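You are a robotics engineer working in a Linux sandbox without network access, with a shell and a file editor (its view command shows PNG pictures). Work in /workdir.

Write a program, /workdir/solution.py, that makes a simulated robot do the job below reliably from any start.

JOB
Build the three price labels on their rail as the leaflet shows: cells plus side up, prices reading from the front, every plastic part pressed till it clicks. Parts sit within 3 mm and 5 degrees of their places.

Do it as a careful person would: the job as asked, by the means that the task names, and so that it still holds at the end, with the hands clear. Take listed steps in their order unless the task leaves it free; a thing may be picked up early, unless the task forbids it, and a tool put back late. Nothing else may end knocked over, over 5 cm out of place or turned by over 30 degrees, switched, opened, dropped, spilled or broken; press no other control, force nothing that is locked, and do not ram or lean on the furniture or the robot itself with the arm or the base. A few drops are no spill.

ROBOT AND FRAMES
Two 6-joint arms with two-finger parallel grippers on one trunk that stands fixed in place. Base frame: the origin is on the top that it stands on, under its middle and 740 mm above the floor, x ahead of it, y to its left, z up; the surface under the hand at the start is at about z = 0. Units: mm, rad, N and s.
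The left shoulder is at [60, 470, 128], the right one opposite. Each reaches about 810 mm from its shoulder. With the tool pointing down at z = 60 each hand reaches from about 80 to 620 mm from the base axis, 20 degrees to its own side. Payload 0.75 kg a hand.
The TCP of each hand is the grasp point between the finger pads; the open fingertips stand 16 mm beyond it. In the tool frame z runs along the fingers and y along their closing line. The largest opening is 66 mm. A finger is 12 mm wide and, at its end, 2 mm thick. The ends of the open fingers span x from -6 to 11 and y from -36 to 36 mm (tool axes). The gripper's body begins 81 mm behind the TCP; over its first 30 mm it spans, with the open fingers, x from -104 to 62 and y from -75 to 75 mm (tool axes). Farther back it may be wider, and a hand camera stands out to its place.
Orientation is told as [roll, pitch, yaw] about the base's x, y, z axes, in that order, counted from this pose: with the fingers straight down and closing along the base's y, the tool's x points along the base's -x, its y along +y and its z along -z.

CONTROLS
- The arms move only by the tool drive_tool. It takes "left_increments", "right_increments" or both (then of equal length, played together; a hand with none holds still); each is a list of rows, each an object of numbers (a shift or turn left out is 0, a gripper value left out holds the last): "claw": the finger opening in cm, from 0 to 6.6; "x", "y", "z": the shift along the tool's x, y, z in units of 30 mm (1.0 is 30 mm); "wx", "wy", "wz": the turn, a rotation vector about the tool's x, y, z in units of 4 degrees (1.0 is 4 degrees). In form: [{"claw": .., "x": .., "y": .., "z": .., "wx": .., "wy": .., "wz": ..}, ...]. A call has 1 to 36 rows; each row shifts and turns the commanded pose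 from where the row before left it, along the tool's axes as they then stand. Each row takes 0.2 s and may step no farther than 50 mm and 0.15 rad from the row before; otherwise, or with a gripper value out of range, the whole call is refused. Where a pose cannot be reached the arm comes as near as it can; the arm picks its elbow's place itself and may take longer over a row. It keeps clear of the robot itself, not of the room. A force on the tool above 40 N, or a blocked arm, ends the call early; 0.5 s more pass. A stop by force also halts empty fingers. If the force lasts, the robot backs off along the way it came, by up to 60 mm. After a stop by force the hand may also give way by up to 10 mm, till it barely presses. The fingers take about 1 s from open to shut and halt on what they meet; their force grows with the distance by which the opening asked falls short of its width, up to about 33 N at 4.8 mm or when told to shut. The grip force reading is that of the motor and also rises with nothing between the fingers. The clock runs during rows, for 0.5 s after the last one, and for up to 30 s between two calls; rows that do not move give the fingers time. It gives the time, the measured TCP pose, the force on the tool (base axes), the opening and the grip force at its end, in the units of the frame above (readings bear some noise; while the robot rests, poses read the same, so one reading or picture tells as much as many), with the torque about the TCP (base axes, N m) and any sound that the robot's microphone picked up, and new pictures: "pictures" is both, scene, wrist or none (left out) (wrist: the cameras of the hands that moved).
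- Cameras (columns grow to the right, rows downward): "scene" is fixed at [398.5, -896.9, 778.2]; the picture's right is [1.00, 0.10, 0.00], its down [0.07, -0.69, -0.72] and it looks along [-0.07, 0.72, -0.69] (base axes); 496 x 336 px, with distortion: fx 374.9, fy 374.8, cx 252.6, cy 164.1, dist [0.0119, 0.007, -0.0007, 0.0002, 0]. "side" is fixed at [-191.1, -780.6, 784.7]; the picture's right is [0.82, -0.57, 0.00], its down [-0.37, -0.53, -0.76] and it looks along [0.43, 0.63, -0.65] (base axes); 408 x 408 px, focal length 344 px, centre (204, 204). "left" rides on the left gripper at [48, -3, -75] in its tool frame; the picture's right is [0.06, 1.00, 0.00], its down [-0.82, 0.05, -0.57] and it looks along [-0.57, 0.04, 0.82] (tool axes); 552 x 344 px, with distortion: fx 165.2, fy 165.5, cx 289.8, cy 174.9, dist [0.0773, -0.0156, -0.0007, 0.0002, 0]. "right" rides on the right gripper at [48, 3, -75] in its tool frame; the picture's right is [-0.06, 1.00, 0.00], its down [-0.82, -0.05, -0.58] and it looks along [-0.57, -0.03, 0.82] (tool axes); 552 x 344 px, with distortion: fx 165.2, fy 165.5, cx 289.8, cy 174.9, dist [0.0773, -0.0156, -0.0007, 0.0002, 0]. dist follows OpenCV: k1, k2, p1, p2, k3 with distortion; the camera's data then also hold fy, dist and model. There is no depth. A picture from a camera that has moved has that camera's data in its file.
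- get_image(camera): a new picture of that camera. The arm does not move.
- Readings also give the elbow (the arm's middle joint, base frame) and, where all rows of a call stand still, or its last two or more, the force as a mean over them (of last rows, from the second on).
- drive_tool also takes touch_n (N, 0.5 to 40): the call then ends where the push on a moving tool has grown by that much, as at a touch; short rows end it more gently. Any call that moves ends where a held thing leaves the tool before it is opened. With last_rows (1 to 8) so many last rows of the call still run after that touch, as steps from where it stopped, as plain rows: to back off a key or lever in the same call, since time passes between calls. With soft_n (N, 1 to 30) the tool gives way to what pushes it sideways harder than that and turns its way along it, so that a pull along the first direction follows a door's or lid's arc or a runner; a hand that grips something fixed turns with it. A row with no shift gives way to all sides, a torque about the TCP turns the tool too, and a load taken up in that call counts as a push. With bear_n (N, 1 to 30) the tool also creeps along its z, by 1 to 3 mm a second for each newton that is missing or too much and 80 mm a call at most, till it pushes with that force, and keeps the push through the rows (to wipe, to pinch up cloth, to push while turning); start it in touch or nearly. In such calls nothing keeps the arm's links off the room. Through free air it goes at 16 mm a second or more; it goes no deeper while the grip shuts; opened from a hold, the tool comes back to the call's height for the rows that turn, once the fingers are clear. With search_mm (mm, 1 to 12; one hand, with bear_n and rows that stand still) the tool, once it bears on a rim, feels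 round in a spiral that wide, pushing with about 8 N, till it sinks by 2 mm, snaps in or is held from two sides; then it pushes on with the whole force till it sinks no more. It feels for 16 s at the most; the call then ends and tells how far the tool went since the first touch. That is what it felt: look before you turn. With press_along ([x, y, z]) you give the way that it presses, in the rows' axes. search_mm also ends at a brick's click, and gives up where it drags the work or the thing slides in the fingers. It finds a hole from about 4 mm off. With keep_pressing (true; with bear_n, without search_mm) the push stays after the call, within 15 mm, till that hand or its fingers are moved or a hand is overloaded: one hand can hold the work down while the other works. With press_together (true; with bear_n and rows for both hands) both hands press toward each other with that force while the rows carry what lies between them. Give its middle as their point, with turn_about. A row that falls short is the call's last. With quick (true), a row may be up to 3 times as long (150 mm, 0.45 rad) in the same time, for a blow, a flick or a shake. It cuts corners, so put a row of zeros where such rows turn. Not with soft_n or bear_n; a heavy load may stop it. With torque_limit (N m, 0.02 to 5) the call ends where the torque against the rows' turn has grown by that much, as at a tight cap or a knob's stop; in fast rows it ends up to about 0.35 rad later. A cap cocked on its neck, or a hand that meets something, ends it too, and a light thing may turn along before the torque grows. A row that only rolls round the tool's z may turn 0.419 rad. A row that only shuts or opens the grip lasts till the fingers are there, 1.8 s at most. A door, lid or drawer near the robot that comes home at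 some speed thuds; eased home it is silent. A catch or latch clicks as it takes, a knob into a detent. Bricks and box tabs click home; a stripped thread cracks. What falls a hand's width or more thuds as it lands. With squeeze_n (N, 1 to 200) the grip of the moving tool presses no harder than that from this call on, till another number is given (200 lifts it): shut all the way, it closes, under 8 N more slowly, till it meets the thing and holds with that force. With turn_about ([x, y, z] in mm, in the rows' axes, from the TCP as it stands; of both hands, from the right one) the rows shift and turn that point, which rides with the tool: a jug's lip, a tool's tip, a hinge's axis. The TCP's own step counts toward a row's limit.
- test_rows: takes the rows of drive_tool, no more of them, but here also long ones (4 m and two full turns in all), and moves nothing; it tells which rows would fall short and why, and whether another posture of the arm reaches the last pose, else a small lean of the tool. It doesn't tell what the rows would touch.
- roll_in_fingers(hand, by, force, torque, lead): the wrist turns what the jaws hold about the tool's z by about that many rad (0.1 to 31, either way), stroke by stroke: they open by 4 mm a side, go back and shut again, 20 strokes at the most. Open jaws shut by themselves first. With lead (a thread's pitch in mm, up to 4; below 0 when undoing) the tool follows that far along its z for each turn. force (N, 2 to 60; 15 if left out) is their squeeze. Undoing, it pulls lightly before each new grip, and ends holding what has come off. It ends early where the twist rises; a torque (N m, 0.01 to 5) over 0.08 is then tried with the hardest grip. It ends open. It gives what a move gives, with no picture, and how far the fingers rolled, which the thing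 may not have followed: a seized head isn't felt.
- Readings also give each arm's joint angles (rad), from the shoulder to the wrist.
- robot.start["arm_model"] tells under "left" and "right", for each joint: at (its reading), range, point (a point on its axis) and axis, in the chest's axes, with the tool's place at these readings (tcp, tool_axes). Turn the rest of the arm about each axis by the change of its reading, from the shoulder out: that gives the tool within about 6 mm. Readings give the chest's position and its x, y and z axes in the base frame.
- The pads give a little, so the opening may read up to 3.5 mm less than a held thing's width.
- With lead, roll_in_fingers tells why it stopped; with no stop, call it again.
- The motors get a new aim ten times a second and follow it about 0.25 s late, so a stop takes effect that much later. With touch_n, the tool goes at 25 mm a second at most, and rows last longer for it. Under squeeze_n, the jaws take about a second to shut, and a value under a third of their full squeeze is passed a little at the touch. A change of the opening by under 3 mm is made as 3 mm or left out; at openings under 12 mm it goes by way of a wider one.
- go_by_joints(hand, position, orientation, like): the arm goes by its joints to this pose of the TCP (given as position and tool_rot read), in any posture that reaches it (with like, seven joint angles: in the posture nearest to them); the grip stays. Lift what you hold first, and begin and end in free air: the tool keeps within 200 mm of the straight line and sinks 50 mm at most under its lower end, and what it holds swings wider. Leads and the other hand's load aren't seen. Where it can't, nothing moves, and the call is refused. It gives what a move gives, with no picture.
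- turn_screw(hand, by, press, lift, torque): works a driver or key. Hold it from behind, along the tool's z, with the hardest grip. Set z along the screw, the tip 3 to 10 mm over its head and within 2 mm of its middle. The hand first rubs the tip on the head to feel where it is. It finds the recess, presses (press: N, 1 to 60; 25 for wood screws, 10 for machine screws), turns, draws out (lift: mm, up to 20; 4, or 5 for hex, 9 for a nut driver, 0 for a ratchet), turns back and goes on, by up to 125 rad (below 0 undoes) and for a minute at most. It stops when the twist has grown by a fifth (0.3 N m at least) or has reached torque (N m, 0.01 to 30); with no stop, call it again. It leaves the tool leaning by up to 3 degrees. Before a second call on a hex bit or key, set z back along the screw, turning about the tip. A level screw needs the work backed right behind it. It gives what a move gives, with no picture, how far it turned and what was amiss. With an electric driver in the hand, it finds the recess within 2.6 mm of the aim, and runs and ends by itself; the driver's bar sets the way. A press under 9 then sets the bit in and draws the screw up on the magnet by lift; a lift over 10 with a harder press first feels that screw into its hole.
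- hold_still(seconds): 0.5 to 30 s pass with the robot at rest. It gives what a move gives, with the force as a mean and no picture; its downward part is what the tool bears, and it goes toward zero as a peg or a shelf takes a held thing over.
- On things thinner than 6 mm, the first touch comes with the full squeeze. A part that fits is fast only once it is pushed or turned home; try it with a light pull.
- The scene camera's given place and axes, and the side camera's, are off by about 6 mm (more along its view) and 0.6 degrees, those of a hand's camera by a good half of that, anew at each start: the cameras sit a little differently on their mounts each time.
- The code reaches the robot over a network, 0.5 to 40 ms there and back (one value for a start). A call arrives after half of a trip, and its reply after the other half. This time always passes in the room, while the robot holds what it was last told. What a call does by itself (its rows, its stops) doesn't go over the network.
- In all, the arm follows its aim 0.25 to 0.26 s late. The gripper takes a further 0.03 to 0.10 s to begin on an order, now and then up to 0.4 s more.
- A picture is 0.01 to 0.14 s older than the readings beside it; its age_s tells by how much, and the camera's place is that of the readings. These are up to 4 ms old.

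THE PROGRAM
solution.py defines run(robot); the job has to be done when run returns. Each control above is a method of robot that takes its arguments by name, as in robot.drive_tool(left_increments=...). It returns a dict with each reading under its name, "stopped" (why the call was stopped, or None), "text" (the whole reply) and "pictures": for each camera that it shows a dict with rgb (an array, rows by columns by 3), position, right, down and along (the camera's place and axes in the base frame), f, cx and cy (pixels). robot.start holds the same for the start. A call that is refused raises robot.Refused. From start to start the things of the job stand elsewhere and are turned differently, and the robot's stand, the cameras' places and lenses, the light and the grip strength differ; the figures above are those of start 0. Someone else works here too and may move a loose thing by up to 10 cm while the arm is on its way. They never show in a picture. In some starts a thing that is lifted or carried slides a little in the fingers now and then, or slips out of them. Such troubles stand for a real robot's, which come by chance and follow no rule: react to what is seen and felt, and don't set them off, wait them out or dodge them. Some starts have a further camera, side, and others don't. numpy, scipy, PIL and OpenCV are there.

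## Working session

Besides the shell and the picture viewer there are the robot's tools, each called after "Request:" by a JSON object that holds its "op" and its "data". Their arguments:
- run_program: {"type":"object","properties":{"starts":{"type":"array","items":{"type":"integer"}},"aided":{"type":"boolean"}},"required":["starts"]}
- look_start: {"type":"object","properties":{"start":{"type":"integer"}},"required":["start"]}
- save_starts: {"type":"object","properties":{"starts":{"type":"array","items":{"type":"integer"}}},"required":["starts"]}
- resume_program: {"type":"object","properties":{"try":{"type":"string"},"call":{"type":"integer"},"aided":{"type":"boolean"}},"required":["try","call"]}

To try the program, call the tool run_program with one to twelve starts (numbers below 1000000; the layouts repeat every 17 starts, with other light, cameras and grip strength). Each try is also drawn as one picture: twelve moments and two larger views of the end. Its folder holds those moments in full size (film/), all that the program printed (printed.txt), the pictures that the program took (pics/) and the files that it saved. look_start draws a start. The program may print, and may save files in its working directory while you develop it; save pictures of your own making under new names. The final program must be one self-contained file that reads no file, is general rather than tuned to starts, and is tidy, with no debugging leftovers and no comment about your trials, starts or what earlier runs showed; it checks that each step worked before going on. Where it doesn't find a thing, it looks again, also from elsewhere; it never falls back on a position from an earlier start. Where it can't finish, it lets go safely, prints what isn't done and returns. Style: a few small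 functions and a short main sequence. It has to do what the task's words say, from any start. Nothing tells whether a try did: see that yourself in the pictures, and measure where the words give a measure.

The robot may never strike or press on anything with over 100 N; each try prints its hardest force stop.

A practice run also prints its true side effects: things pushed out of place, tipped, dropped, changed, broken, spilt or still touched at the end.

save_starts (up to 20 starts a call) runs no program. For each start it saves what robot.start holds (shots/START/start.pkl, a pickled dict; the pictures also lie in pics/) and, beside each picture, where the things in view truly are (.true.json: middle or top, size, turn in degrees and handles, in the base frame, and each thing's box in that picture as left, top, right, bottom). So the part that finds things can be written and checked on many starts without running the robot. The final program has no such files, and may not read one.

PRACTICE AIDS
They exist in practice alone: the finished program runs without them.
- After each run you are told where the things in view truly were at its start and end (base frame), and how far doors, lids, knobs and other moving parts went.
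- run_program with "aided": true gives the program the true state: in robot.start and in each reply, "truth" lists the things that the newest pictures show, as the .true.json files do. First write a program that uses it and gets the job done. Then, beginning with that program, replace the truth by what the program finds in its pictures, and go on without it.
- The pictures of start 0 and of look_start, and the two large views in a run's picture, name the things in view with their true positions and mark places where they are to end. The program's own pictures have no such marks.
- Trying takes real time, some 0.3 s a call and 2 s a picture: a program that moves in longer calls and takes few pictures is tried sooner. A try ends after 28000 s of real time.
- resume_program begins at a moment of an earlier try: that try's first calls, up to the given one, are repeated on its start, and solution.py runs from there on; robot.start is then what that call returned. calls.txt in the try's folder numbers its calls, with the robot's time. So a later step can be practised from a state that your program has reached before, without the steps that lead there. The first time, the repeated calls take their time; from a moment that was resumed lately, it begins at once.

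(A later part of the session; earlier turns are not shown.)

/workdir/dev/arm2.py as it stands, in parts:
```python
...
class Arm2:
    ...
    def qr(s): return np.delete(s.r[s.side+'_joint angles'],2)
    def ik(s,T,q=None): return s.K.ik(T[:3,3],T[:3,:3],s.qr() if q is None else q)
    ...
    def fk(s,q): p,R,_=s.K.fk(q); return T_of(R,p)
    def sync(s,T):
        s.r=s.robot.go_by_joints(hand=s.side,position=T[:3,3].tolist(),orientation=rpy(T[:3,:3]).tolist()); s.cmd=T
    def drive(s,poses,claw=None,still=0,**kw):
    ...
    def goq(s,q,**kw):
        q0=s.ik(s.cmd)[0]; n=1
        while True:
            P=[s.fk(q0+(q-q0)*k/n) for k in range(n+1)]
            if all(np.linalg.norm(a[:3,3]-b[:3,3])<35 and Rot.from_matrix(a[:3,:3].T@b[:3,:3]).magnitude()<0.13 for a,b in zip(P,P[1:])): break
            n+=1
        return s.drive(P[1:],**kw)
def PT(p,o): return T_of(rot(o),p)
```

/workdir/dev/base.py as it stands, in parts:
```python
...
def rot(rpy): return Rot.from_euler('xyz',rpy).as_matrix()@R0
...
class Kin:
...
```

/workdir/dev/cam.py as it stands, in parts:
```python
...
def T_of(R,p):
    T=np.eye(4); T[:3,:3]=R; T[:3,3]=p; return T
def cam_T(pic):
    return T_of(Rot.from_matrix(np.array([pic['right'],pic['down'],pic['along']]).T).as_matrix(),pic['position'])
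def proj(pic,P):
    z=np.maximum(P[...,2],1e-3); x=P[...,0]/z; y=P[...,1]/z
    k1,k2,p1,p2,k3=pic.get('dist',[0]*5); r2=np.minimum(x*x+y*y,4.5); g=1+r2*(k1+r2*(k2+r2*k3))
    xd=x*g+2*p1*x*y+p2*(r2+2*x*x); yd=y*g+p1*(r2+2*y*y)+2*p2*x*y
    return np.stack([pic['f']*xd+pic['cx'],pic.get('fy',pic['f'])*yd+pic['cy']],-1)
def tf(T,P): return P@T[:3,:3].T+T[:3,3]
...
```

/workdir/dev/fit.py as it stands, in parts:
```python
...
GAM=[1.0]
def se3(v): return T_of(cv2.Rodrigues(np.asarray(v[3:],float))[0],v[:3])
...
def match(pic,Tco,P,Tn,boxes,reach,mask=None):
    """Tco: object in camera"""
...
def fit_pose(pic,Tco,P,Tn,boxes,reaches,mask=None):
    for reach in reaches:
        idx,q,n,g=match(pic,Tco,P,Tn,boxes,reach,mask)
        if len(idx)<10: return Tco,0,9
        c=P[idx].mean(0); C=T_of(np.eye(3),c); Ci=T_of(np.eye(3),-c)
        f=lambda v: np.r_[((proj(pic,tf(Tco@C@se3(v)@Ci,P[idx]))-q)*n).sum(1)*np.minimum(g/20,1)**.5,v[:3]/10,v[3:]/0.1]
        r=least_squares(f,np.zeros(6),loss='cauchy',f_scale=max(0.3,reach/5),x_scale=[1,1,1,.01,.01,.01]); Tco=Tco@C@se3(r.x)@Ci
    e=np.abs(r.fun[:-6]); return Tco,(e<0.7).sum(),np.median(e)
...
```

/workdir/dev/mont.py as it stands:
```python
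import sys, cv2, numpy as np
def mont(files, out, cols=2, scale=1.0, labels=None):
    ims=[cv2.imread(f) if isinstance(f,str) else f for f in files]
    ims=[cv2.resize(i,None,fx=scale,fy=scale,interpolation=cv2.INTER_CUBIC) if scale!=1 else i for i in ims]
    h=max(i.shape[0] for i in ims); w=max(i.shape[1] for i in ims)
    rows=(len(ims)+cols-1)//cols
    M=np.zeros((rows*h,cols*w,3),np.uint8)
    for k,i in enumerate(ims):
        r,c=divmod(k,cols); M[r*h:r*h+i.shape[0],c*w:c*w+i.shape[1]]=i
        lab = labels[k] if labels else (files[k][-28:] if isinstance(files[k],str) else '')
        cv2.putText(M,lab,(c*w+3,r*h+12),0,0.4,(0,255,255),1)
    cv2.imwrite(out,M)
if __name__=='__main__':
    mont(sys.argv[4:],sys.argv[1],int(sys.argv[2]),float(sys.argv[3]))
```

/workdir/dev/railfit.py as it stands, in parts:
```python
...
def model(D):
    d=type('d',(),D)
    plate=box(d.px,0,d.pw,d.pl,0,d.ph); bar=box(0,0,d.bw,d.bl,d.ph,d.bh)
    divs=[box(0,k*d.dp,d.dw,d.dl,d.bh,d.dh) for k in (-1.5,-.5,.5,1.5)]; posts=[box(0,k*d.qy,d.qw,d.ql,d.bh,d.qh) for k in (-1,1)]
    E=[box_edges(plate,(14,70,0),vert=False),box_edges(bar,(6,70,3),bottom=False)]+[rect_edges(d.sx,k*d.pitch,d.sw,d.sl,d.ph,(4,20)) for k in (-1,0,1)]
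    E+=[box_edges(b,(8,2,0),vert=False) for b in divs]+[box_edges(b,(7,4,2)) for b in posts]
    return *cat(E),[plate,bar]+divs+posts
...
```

View /workdir/v/a.png

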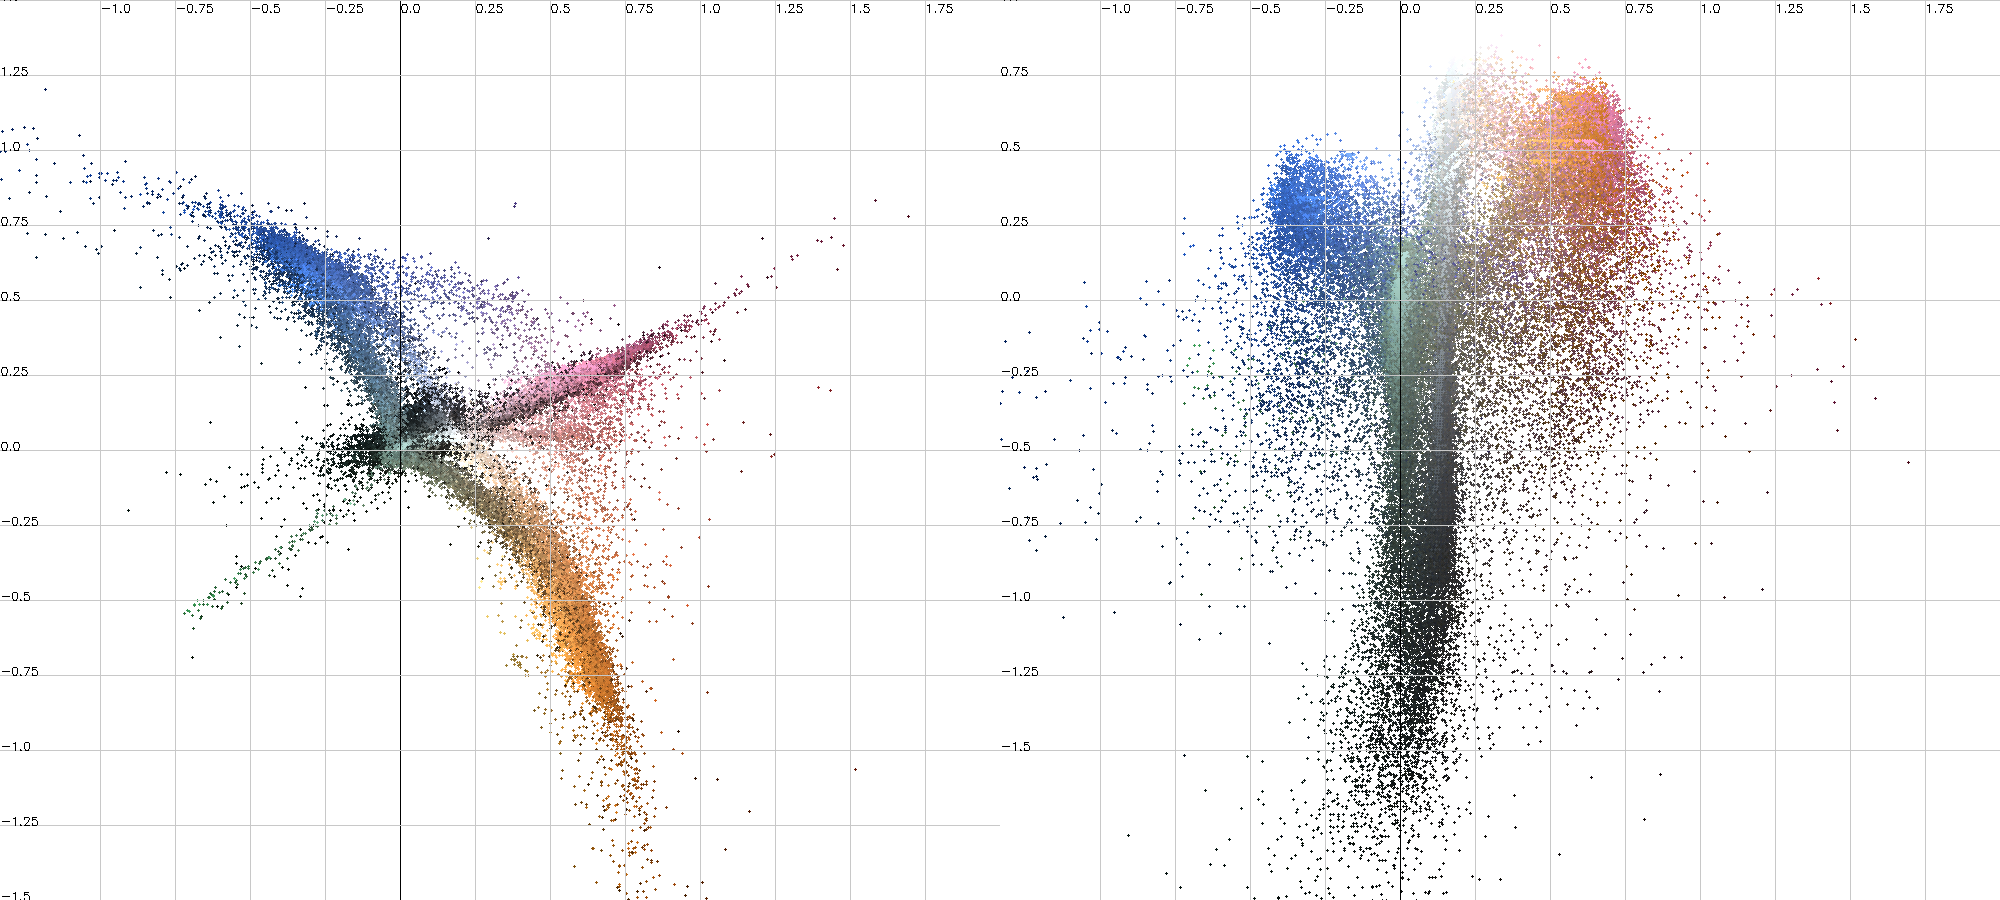

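```bash
cd /workdir
cat > dev/seg.py <<'E'
from fit import *
GRID=np.c_[np.mgrid[0:560:14,-560:560:14].reshape(2,-1).T,np.zeros(40*80)]
def classes(pic,T):
    rgb=cv2.GaussianBlur(pic['rgb'].astype(np.float32),(0,0),0.6)+8
    px=rgb[::4,::4].reshape(-1,3); px=px[(px[:,1]>80)&(px[:,0]<0.93*px[:,1])&(px[:,0]>0.7*px[:,1])&(px[:,2]<1.05*px[:,1])]
    N=np.log(rgb/(np.median(px/px[:,1:2],axis=0)*np.median(px[:,1])))
    u,v,l=N[...,0]-N[...,1],N[...,2]-N[...,1],N.max(2); lit=l>-0.7
    return dict(blue=lit&(v>0.33)&(u<0.1-0.2*v),pink=lit&(u>0.4)&(v>0.22*u),orange=lit&(u>0.33)&(v<-0.3),black=l<-0.6)
def plane(pic,T,uv,z):
    K=np.array([[pic['f'],0,pic['cx']],[0,pic.get('fy',pic['f']),pic['cy']],[0,0,1]])
    n=cv2.undistortPointsIter(np.asarray(uv,float).reshape(-1,1,2),K,np.array(pic.get('dist',np.zeros(5)),float),None,None,(3,30,1e-4)).reshape(-1,2)
    d=np.c_[n,np.ones(len(n))]@T[:3,:3].T
    return T[:3,3]+d*((z-T[2,3])/np.minimum(d[:,2],-1e-3))[:,None]
def strips(pic,T):
    C=classes(pic,T); S={}
    for c in ('blue','pink','orange'):
        S[c]=[]
        for k in cv2.findContours(C[c].astype(np.uint8),cv2.RETR_EXTERNAL,cv2.CHAIN_APPROX_NONE)[0]:
            if len(k)<20: continue
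            (x,y),wh,a=cv2.minAreaRect(plane(pic,T,k,4)[:,:2].astype(np.float32))
            if 62<max(wh)<100 and 5<min(wh)<18: S[c].append(np.array([x,y]))
    for b in S['blue']:
        for o in S['orange']:
            for p in S['pink']:
                if 160<np.linalg.norm(b-o)<240 and np.linalg.norm((b+o)/2-p)<10:
                    d=(b-o)/np.linalg.norm(b-o); yaw=np.arctan2(-d[0],d[1])
                    return se3([*p,0,0,0,yaw])@se3([36.3,0,0,0,0,0])
E
cat > solution.py <<'E'
import sys,os
sys.path.insert(0,'/workdir/dev')
from arm2 import *
from seg import *
def run(robot):
    LOG=[]; rg=np.random.default_rng(1)
    A={s:Arm2(robot,s,LOG) for s in ('left','right')}
    park={s:PT([250,k*330,260],[0,0,-k*0.6]) for s,k in (('left',1),('right',-1))}
    for s in A: A[s].sync(park[s])
    for s,k in (('left',1),('right',-1)):
        a=A[s]
        for w in (66,50,36,24,12,0,66):
            a.drive([],claw=w,still=7,pictures='wrist')
        a.goq(a.ik(PT([290,k*80,210],[0,0.15,0]))[0],pictures='wrist',still=1)
        pic=a.r['pictures'][s]; W=strips(pic,cam_T(pic)); print(s,W[:3,3],W[1,0])
        a.goq(a.ik(PT([290,k*80,150],[0,0.15,0]))[0])
        n=0
        while n<26:
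            yaw=rg.uniform(-2.6,2.6); z=rg.uniform(85,170)
            R=cv2.Rodrigues(np.array([0,0,yaw]))[0]@rot([rg.normal(0,.2),rg.normal(0,.25),0])
            p=W[:3,3]+[rg.uniform(-40,20),rg.uniform(-170,170),z]
            q0=a.qr(); q0[5]=0
            q,e=a.ik(T_of(R,p),q0)
            if e>0.1 or q[2]<0.6 or abs(q[5])>2.9: continue
            a.goq(q,pictures='wrist',still=1); n+=1
        a.goq(a.ik(PT([290,k*120,200],[0,0,0]))[0])
        a.goq(a.ik(park[s])[0])
    pickle.dump((robot.start,LOG),open('log.pkl','wb'))
E
```

```text
(no output)
```

Request:
{"op": "run_program", "data": {"starts": [1,2,4]}}

```text
start 1: the program ran to its end; ended at 232 s after 76 calls; force stops 0; side effects: none; picture: runs/007_start1/film.png
truly, at the start (base frame, mm): coin cell middle [199.0, 108.0, 19.0], turned -90.0 degrees; coin cell middle [200.0, 52.0, 19.0], turned -65.0 degrees; coin cell middle [200.0, -4.0, 19.0], turned -65.0 degrees; coin cell middle [200.0, -60.0, 19.0], turned -40.0 degrees; coin cell middle [200.0, -116.0, 19.0], turned -40.0 degrees; coin cell middle [201.0, -172.0, 19.0], turned -15.0 degrees; blue label back middle [435.0, 27.0, 9.0], turned -2.0 degrees; blue price display middle [209.0, -318.0, 6.0], turned 90.0 degrees; pink label back middle [255.0, 272.0, 9.0], turned -89.0 degrees; pink price display middle [545.0, -296.0, 6.0], turned -91.0 degrees; orange label back middle [444.0, 263.0, 9.0], turned -71.0 degrees; orange price display middle [312.0, -375.0, 6.0], turned 64.0 degrees; black end cap middle [465.0, 100.0, 9.0], turned 73.0 degrees; black end cap middle [253.0, -197.0, 9.0], turned -11.0 degrees; cell holder middle [200.0, -32.0, 8.0], turned -90.0 degrees; price rail leaflet middle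 [623.0, 20.0, 133.0], turned -93.0 degrees
truly, at the end (base frame, mm): coin cell middle [199.0, 108.0, 19.0], turned -90.0 degrees; coin cell middle [200.0, 52.0, 19.0], turned -65.0 degrees; coin cell middle [200.0, -4.0, 19.0], turned -65.0 degrees; coin cell middle [200.0, -60.0, 19.0], turned -40.0 degrees; coin cell middle [200.0, -116.0, 19.0], turned -40.0 degrees; coin cell middle [201.0, -172.0, 19.0], turned -15.0 degrees; blue label back middle [435.0, 27.0, 9.0], turned -2.0 degrees; blue price display middle [209.0, -318.0, 6.0], turned 90.0 degrees; pink label back middle [255.0, 272.0, 9.0], turned -89.0 degrees; pink price display middle [545.0, -296.0, 6.0], turned -91.0 degrees; orange label back middle [444.0, 263.0, 9.0], turned -71.0 degrees; orange price display middle [312.0, -375.0, 6.0], turned 64.0 degrees; black end cap middle [465.0, 100.0, 9.0], turned 73.0 degrees; black end cap middle [253.0, -197.0, 9.0], turned -11.0 degrees; purple spout cap middle [285.0, 485.0, 7.0], turned -90.0 degrees; green banded wipes roll middle [390.0, 485.0, 51.0], turned -90.0 degrees
left [325.839 -56.946   0.   ] -0.07447436745848075
right [328.4   -49.687   0.   ] -0.022514627113936602

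start 2: the program crashed; ended at 20 s after 10 calls; force stops 0; side effects: none; picture: runs/007_start2/film.png
truly, at the start (base frame, mm): coin cell middle [125.0, -101.0, 19.0], turned -79.0 degrees; coin cell middle [136.0, -156.0, 19.0], turned -54.0 degrees; coin cell middle [147.0, -211.0, 19.0], turned -54.0 degrees; coin cell middle [158.0, -266.0, 19.0], turned -29.0 degrees; coin cell middle [169.0, -321.0, 19.0], turned -29.0 degrees; coin cell middle [180.0, -376.0, 19.0], turned -4.0 degrees; blue label back middle [201.0, 203.0, 9.0], turned -55.0 degrees; blue price display middle [368.0, -348.0, 6.0], turned 103.0 degrees; pink label back middle [312.0, 135.0, 9.0], turned 96.0 degrees; pink price display middle [236.0, -508.0, 6.0], turned -105.0 degrees; orange label back middle [122.0, 28.0, 9.0], turned 92.0 degrees; orange price display middle [468.0, -468.0, 6.0], turned -128.0 degrees; black end cap middle [379.0, -105.0, 9.0], turned -77.0 degrees; black end cap middle [380.0, -226.0, 9.0], turned 38.0 degrees; purple banded wipes roll middle [340.0, 475.0, 51.0], turned 50.0 degrees; green banded wipes roll middle [340.0, 385.0, 51.0], turned -90.0 degrees
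truly, at the end (base frame, mm): coin cell middle [125.0, -101.0, 19.0], turned -79.0 degrees; coin cell middle [136.0, -156.0, 19.0], turned -54.0 degrees; coin cell middle [147.0, -211.0, 19.0], turned -54.0 degrees; coin cell middle [158.0, -266.0, 19.0], turned -29.0 degrees; coin cell middle [169.0, -321.0, 19.0], turned -29.0 degrees; coin cell middle [180.0, -376.0, 19.0], turned -4.0 degrees; blue label back middle [201.0, 203.0, 9.0], turned -55.0 degrees; blue price display middle [368.0, -348.0, 6.0], turned 103.0 degrees; pink label back middle [312.0, 135.0, 9.0], turned 96.0 degrees; pink price display middle [236.0, -508.0, 6.0], turned -105.0 degrees; orange label back middle [122.0, 28.0, 9.0], turned 92.0 degrees; orange price display middle [468.0, -468.0, 6.0], turned -128.0 degrees; black end cap middle [379.0, -105.0, 9.0], turned -77.0 degrees; black end cap middle [380.0, -226.0, 9.0], turned 38.0 degrees; cell holder middle [153.0, -239.0, 8.0], turned -79.0 degrees; green banded wipes roll middle [340.0, 385.0, 51.0], turned -90.0 degrees
Traceback (most recent call last):
  File "solution.py", line 15, in run
    pic=a.r['pictures'][s]; W=strips(pic,cam_T(pic)); print(s,W[:3,3],W[1,0])
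                                                              ~^^^^^^
TypeError: 'NoneType' object is not subscriptable

start 4: the program ran to its end; ended at 252 s after 77 calls; force stops 0; side effects: none; picture: runs/007_start4/film.png
truly, at the start (base frame, mm): coin cell middle [259.0, 179.0, 19.0], turned -100.0 degrees; coin cell middle [249.0, 124.0, 19.0], turned -75.0 degrees; coin cell middle [239.0, 69.0, 19.0], turned -75.0 degrees; coin cell middle [229.0, 14.0, 19.0], turned -50.0 degrees; coin cell middle [219.0, -41.0, 19.0], turned -50.0 degrees; coin cell middle [209.0, -96.0, 19.0], turned -25.0 degrees; blue label back middle [443.0, 346.0, 9.0], turned -53.0 degrees; blue price display middle [447.0, -71.0, 6.0], turned 30.0 degrees; pink label back middle [146.0, 330.0, 9.0], turned 86.0 degrees; pink price display middle [228.0, -244.0, 6.0], turned 124.0 degrees; orange label back middle [452.0, 55.0, 9.0], turned -112.0 degrees; orange price display middle [339.0, -259.0, 6.0], turned -71.0 degrees; black end cap middle [275.0, 361.0, 9.0], turned -140.0 degrees; black end cap middle [599.0, -205.0, 9.0], turned 172.0 degrees; cell holder middle [234.0, 42.0, 8.0], turned -100.0 degrees; price rail leaflet middle [618.0, 109.0, 133.0], turned -88.0 degrees
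truly, at the end (base frame, mm): coin cell middle [259.0, 179.0, 19.0], turned -100.0 degrees; coin cell middle [249.0, 124.0, 19.0], turned -75.0 degrees; coin cell middle [239.0, 69.0, 19.0], turned -75.0 degrees; coin cell middle [229.0, 14.0, 19.0], turned -50.0 degrees; coin cell middle [219.0, -41.0, 19.0], turned -50.0 degrees; coin cell middle [209.0, -96.0, 19.0], turned -25.0 degrees; blue label back middle [443.0, 346.0, 9.0], turned -53.0 degrees; blue price display middle [447.0, -71.0, 6.0], turned 30.0 degrees; pink label back middle [146.0, 330.0, 9.0], turned 86.0 degrees; pink price display middle [228.0, -244.0, 6.0], turned 124.0 degrees; orange label back middle [452.0, 55.0, 9.0], turned -112.0 degrees; orange price display middle [339.0, -259.0, 6.0], turned -71.0 degrees; black end cap middle [275.0, 361.0, 9.0], turned -140.0 degrees; black end cap middle [599.0, -205.0, 9.0], turned 172.0 degrees; purple spout cap middle [285.0, 585.0, 7.0], turned -90.0 degrees; green banded wipes roll middle [390.0, 585.0, 51.0], turned -90.0 degrees
left [337.729  33.547   0.   ] -0.03655212779767538
right [337.282  44.372   0.   ] 0.002690388636297058
```

```bash
cd /workdir; cat > dev/a7.py <<'E'
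import sys; sys.path.insert(0,'/workdir/dev')
from arm2 import *
from seg import *
import railfit as rf
GAM[0]=1.7
D=dict(px=-5.,pw=79.5,pl=389.3,ph=4.4,bl=359.9,bw=29.5,bh=21.2,sx=-36.3,sw=11.,sl=80.,dw=22.4,dl=7.9,dh=24.9,qy=169.1,qw=18.7,ql=10.9,qh=28.8,pitch=100.,dp=100.)
P,Tn,B=rf.model(D)
out={}
for run in ('007_start1','007_start4'):
  st,LOG=pickle.load(open(f'runs/{run}/log.pkl','rb'))
  for side in ('left','right'):
    K=Kin(st['arm_model'][side]); E=[(c,r) for s,c,r in LOG if s==side and r['pictures']][7:]
    mx=np.percentile([r['pictures'][side]['rgb'].max(2) for c,r in E],90,axis=0); mask=cv2.dilate((mx<90).astype(np.uint8),np.ones((7,7),np.uint8))>0
    pic=E[0][1]['pictures'][side]; W=strips(pic,cam_T(pic)); O=[]; Ws=[]
    for rep in range(2):
      O=[]
      for c,r in E:
        pic=r['pictures'][side]; C=cam_T(pic); best=None
        T=T_of(rot(r[side+'_tool_rot']),r[side+'_position']); q0=np.delete(r[side+'_joint angles'],2)
        for k in range(5):
            rg=np.random.default_rng(k)
            f=fit_pose(pic,se3(np.r_[rg.normal(0,4,3),rg.normal(0,0.02,3)]*(k>0))@np.linalg.inv(C)@W,P,Tn,B,(12,8,5,3,2),mask)
            if best is None or f[1]>best[1]: best=f
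        idx,q,n,g=match(pic,best[0],P,Tn,B,2,mask)
        O.append(dict(T=T,C=C,q=K.ik(T[:3,3],T[:3,:3],q0)[0],qc=K.ik(c[:3,3],c[:3,:3],q0)[0],Tco=best[0],n=best[1],e=best[2],X=P[idx],uv=q,nrm=n,pic={k:v for k,v in pic.items() if k!='rgb'},F=np.r_[r[side+'_force'],r[side+'_torque']]))
      Ws=np.array([o['C']@o['Tco'] for o in O]); W=T_of(Rot.from_matrix(Ws[:,:3,:3]).mean().as_matrix(),np.median(Ws[:,:3,3],axis=0))
    print(run,side,W[:3,3],np.degrees(Rot.from_matrix(W[:3,:3]).as_rotvec()),[(int(o['n']),round(float(o['e']),2)) for o in O],flush=True)
    out[run,side]=(K,O,W)
pickle.dump(out,open('dev/cal.pkl','wb'))
E
python3 dev/a7.py
cat > dev/a8.py <<'E'
import sys; sys.path.insert(0,'/workdir/dev')
from arm2 import *
from seg import *
out=pickle.load(open('dev/cal.pkl','rb'))
def log6(T): return np.r_[T[:3,3],Rot.from_matrix(T[:3,:3]).as_rotvec()]
for key,(K,O,W) in out.items():
    O=[o for o in O if o['e']<0.25 and o['n']>130]
    M=np.linalg.inv(O[0]['T'])@O[0]['C']
    for o in O:
        f=lambda v:((proj(o['pic'],tf(se3(v)@o['Tco'],o['X']))-o['uv'])*o['nrm']).sum(1)
        J=np.stack([(f(a*1e-4)-f(a*0))/1e-4 for a in np.eye(6)],1); S=np.linalg.inv(J.T@J)*0.6**2+np.diag([.3,.3,.3,.002,.002,.002])**2
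        o['Wt']=np.linalg.inv(np.linalg.cholesky(S))
        p,R,Jk=K.fk(o['q']); o['g']=Jk[2]/500*[0,1,1,0,0,0]; o['g'][3:5]=Jk[2,3:5]/200
        o['s']=np.tanh((o['qc']-o['q']+np.array([0,.018,.008,0,0,0]))/0.003)
    for name in ('off','off+g','off+g+b','off+g+gain','off+base','all'):
        al=name=='all'
        def err(x,o):
            dq=x[:6]+x[15:21]*o['g']*('+g' in name or al)+x[21:27]*o['s']*('+b' in name and 'base' not in name or al)+x[27:33]*(o['q']-O[0]['q'])*('gain' in name or al)
            p,R,_=K.fk(o['q']+dq); Cc=se3(x[33:39]*('base' in name or al))@T_of(R,p)@M@se3(x[6:12])
            return log6(np.linalg.inv(Cc)@se3([x[12],x[13],0,0,0,x[14]])@np.linalg.inv(o['Tco']))
        sig=np.r_[[.04]*6,4,4,4,.01,.01,.01,1e4,1e4,10,[.03]*6,[.01]*6,[.03]*6,5,5,5,.02,.02,.02]
        x0=np.zeros(39); x0[12:15]=W[0,3],W[1,3],W[1,0]
        r=least_squares(lambda x:np.r_[np.concatenate([o['Wt']@err(x,o) for o in O]),(x-x0)/sig],x0,x_scale=sig.clip(0,5),loss='soft_l1')
        e=np.array([log6(M@se3(err(r.x,o))@np.linalg.inv(M)) for o in O])
        print(key,name,len(O),'cost %.0f'%r.cost,'med',np.median(abs(e[:,:3]),0).round(2),np.degrees(np.median(abs(e[:,3:]),0)).round(2))
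        if name in('off','off+g+b','all'): x=r.x; print('    off',np.degrees(x[:6]).round(1),'mount',x[6:9].round(1),np.degrees(x[9:12]).round(1),'rail',x[12:14].round(1),'g',(1e3*x[15:21]).round(0),'b',(1e3*x[21:27]).round(0),'gain',(1e3*x[27:33]).round(0))
E
python3 dev/a8.py
```

```text
007_start1 left [324.878 -62.466  -8.6  ] [ 0.946 -3.107 -4.901] [(599, 0.14), (624, 0.1), (162, 0.21), (492, 0.11), (306, 0.22), (346, 0.08), (612, 0.13), (430, 0.11), (250, 0.23), (417, 0.12), (316, 0.21), (229, 0.22), (584, 0.11), (240, 0.11), (459, 0.13), (261, 0.24), (271, 0.2), (565, 0.11), (374, 0.14), (258, 0.11), (629, 0.14), (312, 0.09), (506, 0.15), (316, 0.1), (608, 0.13), (293, 0.08), (532, 0.11)]
007_start1 right [328.486 -52.236   8.471] [ 2.147  0.131 -1.373] [(607, 0.15), (421, 0.09), (412, 0.07), (495, 0.1), (259, 0.12), (377, 0.14), (322, 0.17), (313, 0.1), (431, 0.19), (237, 0.09), (450, 0.09), (503, 0.15), (411, 0.14), (522, 0.13), (355, 0.12), (517, 0.11), (330, 0.46), (295, 0.11), (165, 0.21), (258, 0.1), (247, 0.14), (296, 0.19), (484, 0.09), (459, 0.12), (370, 0.11), (368, 0.11), (523, 0.15)]
007_start4 left [331.885  33.717  -1.677] [ 0.404 -2.881 -3.09 ] [(519, 0.12), (596, 0.11), (447, 0.24), (638, 0.11), (459, 0.09), (301, 0.2), (305, 0.09), (614, 0.13), (218, 0.14), (388, 0.08), (286, 0.34), (453, 0.07), (337, 0.22), (305, 0.26), (335, 0.13), (382, 0.16), (410, 0.14), (256, 0.22), (537, 0.1), (244, 0.12), (337, 0.16), (221, 0.08), (389, 0.29), (446, 0.2), (351, 0.18), (215, 0.3), (249, 0.15)]
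007_start4 right [332.291  44.361   3.126] [-0.143 -2.33   0.61 ] [(583, 0.18), (381, 0.17), (148, 0.13), (369, 0.15), (167, 0.19), (404, 0.14), (368, 0.12), (185, 0.14), (308, 0.22), (217, 0.12), (588, 0.14), (374, 0.1), (539, 0.2), (503, 0.18), (416, 0.13), (411, 0.1), (332, 0.08), (494, 0.1), (273, 0.1), (350, 0.18), (280, 0.14), (387, 0.19), (216, 0.13), (453, 0.13), (441, 0.19), (399, 0.15), (454, 0.14)]
('007_start1', 'left') off 27 cost 52 med [0.19 0.26 0.27] [0.09 0.08 0.05]
    off [ 0.  -0.3  0.2  3.1  0.8  3.5] mount [-3.1  4.7 -3.5] [-0.  -0.1 -0.2] rail [316.8 -67.2] g [0. 0. 0. 0. 0. 0.] b [0. 0. 0. 0. 0. 0.] gain [0. 0. 0. 0. 0. 0.]
('007_start1', 'left') off+g 27 cost 46 med [0.22 0.22 0.21] [0.09 0.08 0.06]
('007_start1', 'left') off+g+b 27 cost 46 med [0.19 0.26 0.2 ] [0.11 0.08 0.07]
    off [ 0.   0.5 -0.5  3.1  0.9  3.4] mount [-3.1  5.2 -4.2] [-0.  -0.1 -0.2] rail [317.3 -68.1] g [ -0.   9. -11.   1.   5.  -0.] b [-0. -0.  0. -0.  0.  0.] gain [0. 0. 0. 0. 0. 0.]
('007_start1', 'left') off+g+gain 27 cost 44 med [0.19 0.21 0.18] [0.08 0.08 0.04]
('007_start1', 'left') off+base 27 cost 39 med [0.2  0.22 0.23] [0.1  0.06 0.06]
('007_start1', 'left') all 27 cost 36 med [0.18 0.2  0.21] [0.1  0.07 0.05]
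    off [-0.   0.1 -0.2  2.8  1.1  3.4] mount [-3.1  6.2 -5.5] [-0.  -0.1 -0.1] rail [317.7 -65.6] g [ 0.  1. -3.  6.  6. -0.] b [ 0. -0.  0. -0.  1.  0.] gain [-2. -2. -2. -2. -1. -0.]
('007_start1', 'right') off 26 cost 53 med [0.25 0.29 0.19] [0.12 0.12 0.06]
    off [-0.   0.5 -0.2 -1.8  1.7 -0.5] mount [ 2.5 -4.1  3. ] [-0.2  0.1  0. ] rail [328.4 -62.8] g [0. 0. 0. 0. 0. 0.] b [0. 0. 0. 0. 0. 0.] gain [0. 0. 0. 0. 0. 0.]
('007_start1', 'right') off+g 26 cost 50 med [0.25 0.18 0.21] [0.1  0.13 0.05]
('007_start1', 'right') off+g+b 26 cost 48 med [0.24 0.15 0.18] [0.11 0.12 0.05]
    off [-0.   0.9 -0.7 -1.8  1.8 -0.5] mount [ 2.5 -4.   2.9] [-0.2  0.1 -0. ] rail [329.  -62.1] g [ 0.  5. -8.  3.  3. -0.] b [ 0. -0. -0. -0.  0.  1.] gain [0. 0. 0. 0. 0. 0.]
('007_start1', 'right') off+g+gain 26 cost 48 med [0.19 0.16 0.24] [0.12 0.13 0.05]
('007_start1', 'right') off+base 26 cost 45 med [0.19 0.21 0.24] [0.1  0.11 0.05]
('007_start1', 'right') all 26 cost 40 med [0.18 0.16 0.26] [0.1  0.12 0.06]
    off [ 0.   0.4 -0.1 -1.5  1.8 -0.4] mount [ 2.4 -3.3  2.1] [-0.2  0.1  0. ] rail [327.1 -61.9] g [-0. -1.  5.  3.  4. -0.] b [ 0. -0.  0.  0.  0.  0.] gain [-3. -4. -0.  1. -2.  0.]
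('007_start4', 'left') off 23 cost 71 med [0.28 0.19 0.32] [0.12 0.12 0.05]
    off [0.  0.  0.1 2.6 1.4 1.6] mount [-0.2  1.  -1.6] [-0.2  0.  -0.1] rail [318.7  33.6] g [0. 0. 0. 0. 0. 0.] b [0. 0. 0. 0. 0. 0.] gain [0. 0. 0. 0. 0. 0.]
('007_start4', 'left') off+g 23 cost 68 med [0.23 0.17 0.29] [0.13 0.13 0.05]
('007_start4', 'left') off+g+b 23 cost 66 med [0.24 0.18 0.38] [0.14 0.13 0.06]
    off [ 0.   0.3 -0.3  2.6  1.3  1.6] mount [-0.2  1.3 -2. ] [-0.2  0.  -0.1] rail [319.1  33.1] g [ -0.   3. -10.   2.   3.  -0.] b [ 0. -0. -1.  1. -0. -0.] gain [0. 0. 0. 0. 0. 0.]
('007_start4', 'left') off+g+gain 23 cost 67 med [0.23 0.22 0.28] [0.12 0.12 0.05]
('007_start4', 'left') off+base 23 cost 66 med [0.21 0.29 0.28] [0.14 0.11 0.06]
('007_start4', 'left') all 23 cost 61 med [0.2  0.19 0.31] [0.12 0.13 0.06]
    off [0.  0.1 0.1 2.7 1.4 1.6] mount [-0.2  1.9 -2.5] [-0.1  0.  -0.1] rail [317.2  35.3] g [ -0.   9. -10.   8.  10.  -0.] b [ 0. -1. -1.  1.  0. -0.] gain [ 4.  6. -4. -4. -7. -0.]
('007_start4', 'right') off 27 cost 109 med [0.31 0.24 0.28] [0.12 0.08 0.07]
    off [-0.   0.1 -0.2  2.1  1.4 -0.4] mount [ 1.4 -1.5  3.3] [-0.3 -0.  -0.1] rail [319.2  45.5] g [0. 0. 0. 0. 0. 0.] b [0. 0. 0. 0. 0. 0.] gain [0. 0. 0. 0. 0. 0.]
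('007_start4', 'right') off+g 27 cost 105 med [0.36 0.25 0.3 ] [0.11 0.08 0.08]
('007_start4', 'right') off+g+b 27 cost 104 med [0.35 0.24 0.28] [0.1  0.09 0.06]
    off [-0.   0.8 -0.5  2.1  1.5 -0.4] mount [ 1.4 -1.3  2.8] [-0.3  0.  -0.1] rail [319.7  46.1] g [ 0.  8. -3.  3.  2. -0.] b [-0.  0.  0. -0.  0.  1.] gain [0. 0. 0. 0. 0. 0.]
('007_start4', 'right') off+g+gain 27 cost 103 med [0.34 0.31 0.31] [0.1  0.08 0.06]
('007_start4', 'right') off+base 27 cost 104 med [0.41 0.22 0.32] [0.11 0.09 0.05]
('007_start4', 'right') all 27 cost 97 med [0.35 0.19 0.23] [0.09 0.09 0.05]
    off [ 0.  -0.1  0.3  2.   1.5 -0.4] mount [ 1.4 -0.2  1.3] [-0.3  0.  -0.1] rail [318.9  44.2] g [-0. -2. 12.  9.  9. -0.] b [-0.  0.  0. -0. -0.  1.] gain [-0. -4. -4. -2. -6.  0.]
```

```bash
cd /workdir; ls; ls dev runs; wc -l dev/*.py; cat solution.py
```

```text
dev
pics
runs
shots
solution.py
start0
v
dev:
Ts.pkl
Ts2.pkl
__pycache__
a5.py
a6.py
a7.py
a8.py
arm2.py
base.py
cal.pkl
cam.py
col.py
fit.py
mont.py
partfit.py
plot.py
r2.py
r3.py
railfit.py
seg.py

runs:
002_start1
003_start0
004_start0
005_start0
006_start0
007_start1
007_start2
007_start4
   24 dev/a5.py
   21 dev/a6.py
   29 dev/a7.py
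   26 dev/a8.py
   41 dev/arm2.py
   54 dev/base.py
   24 dev/cam.py
   31 dev/col.py
   91 dev/fit.py
   14 dev/mont.py
   39 dev/partfit.py
   20 dev/plot.py
   24 dev/r2.py
    8 dev/r3.py
   31 dev/railfit.py
   27 dev/seg.py
  504 total
import sys,os
sys.path.insert(0,'/workdir/dev')
from arm2 import *
from seg import *
def run(robot):
    LOG=[]; rg=np.random.default_rng(1)
    A={s:Arm2(robot,s,LOG) for s in ('left','right')}
    park={s:PT([250,k*330,260],[0,0,-k*0.6]) for s,k in (('left',1),('right',-1))}
    for s in A: A[s].sync(park[s])
    for s,k in (('left',1),('right',-1)):
        a=A[s]
        for w in (66,50,36,24,12,0,66):
            a.drive([],claw=w,still=7,pictures='wrist')
        a.goq(a.ik(PT([290,k*80,210],[0,0.15,0]))[0],pictures='wrist',still=1)
        pic=a.r['pictures'][s]; W=strips(pic,cam_T(pic)); print(s,W[:3,3],W[1,0])
        a.goq(a.ik(PT([290,k*80,150],[0,0.15,0]))[0])
        n=0
        while n<26:
            yaw=rg.uniform(-2.6,2.6); z=rg.uniform(85,170)
            R=cv2.Rodrigues(np.array([0,0,yaw]))[0]@rot([rg.normal(0,.2),rg.normal(0,.25),0])
            p=W[:3,3]+[rg.uniform(-40,20),rg.uniform(-170,170),z]
            q0=a.qr(); q0[5]=0
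            q,e=a.ik(T_of(R,p),q0)
            if e>0.1 or q[2]<0.6 or abs(q[5])>2.9: continue
            a.goq(q,pictures='wrist',still=1); n+=1
        a.goq(a.ik(PT([290,k*120,200],[0,0,0]))[0])
        a.goq(a.ik(park[s])[0])
    pickle.dump((robot.start,LOG),open('log.pkl','wb'))
```

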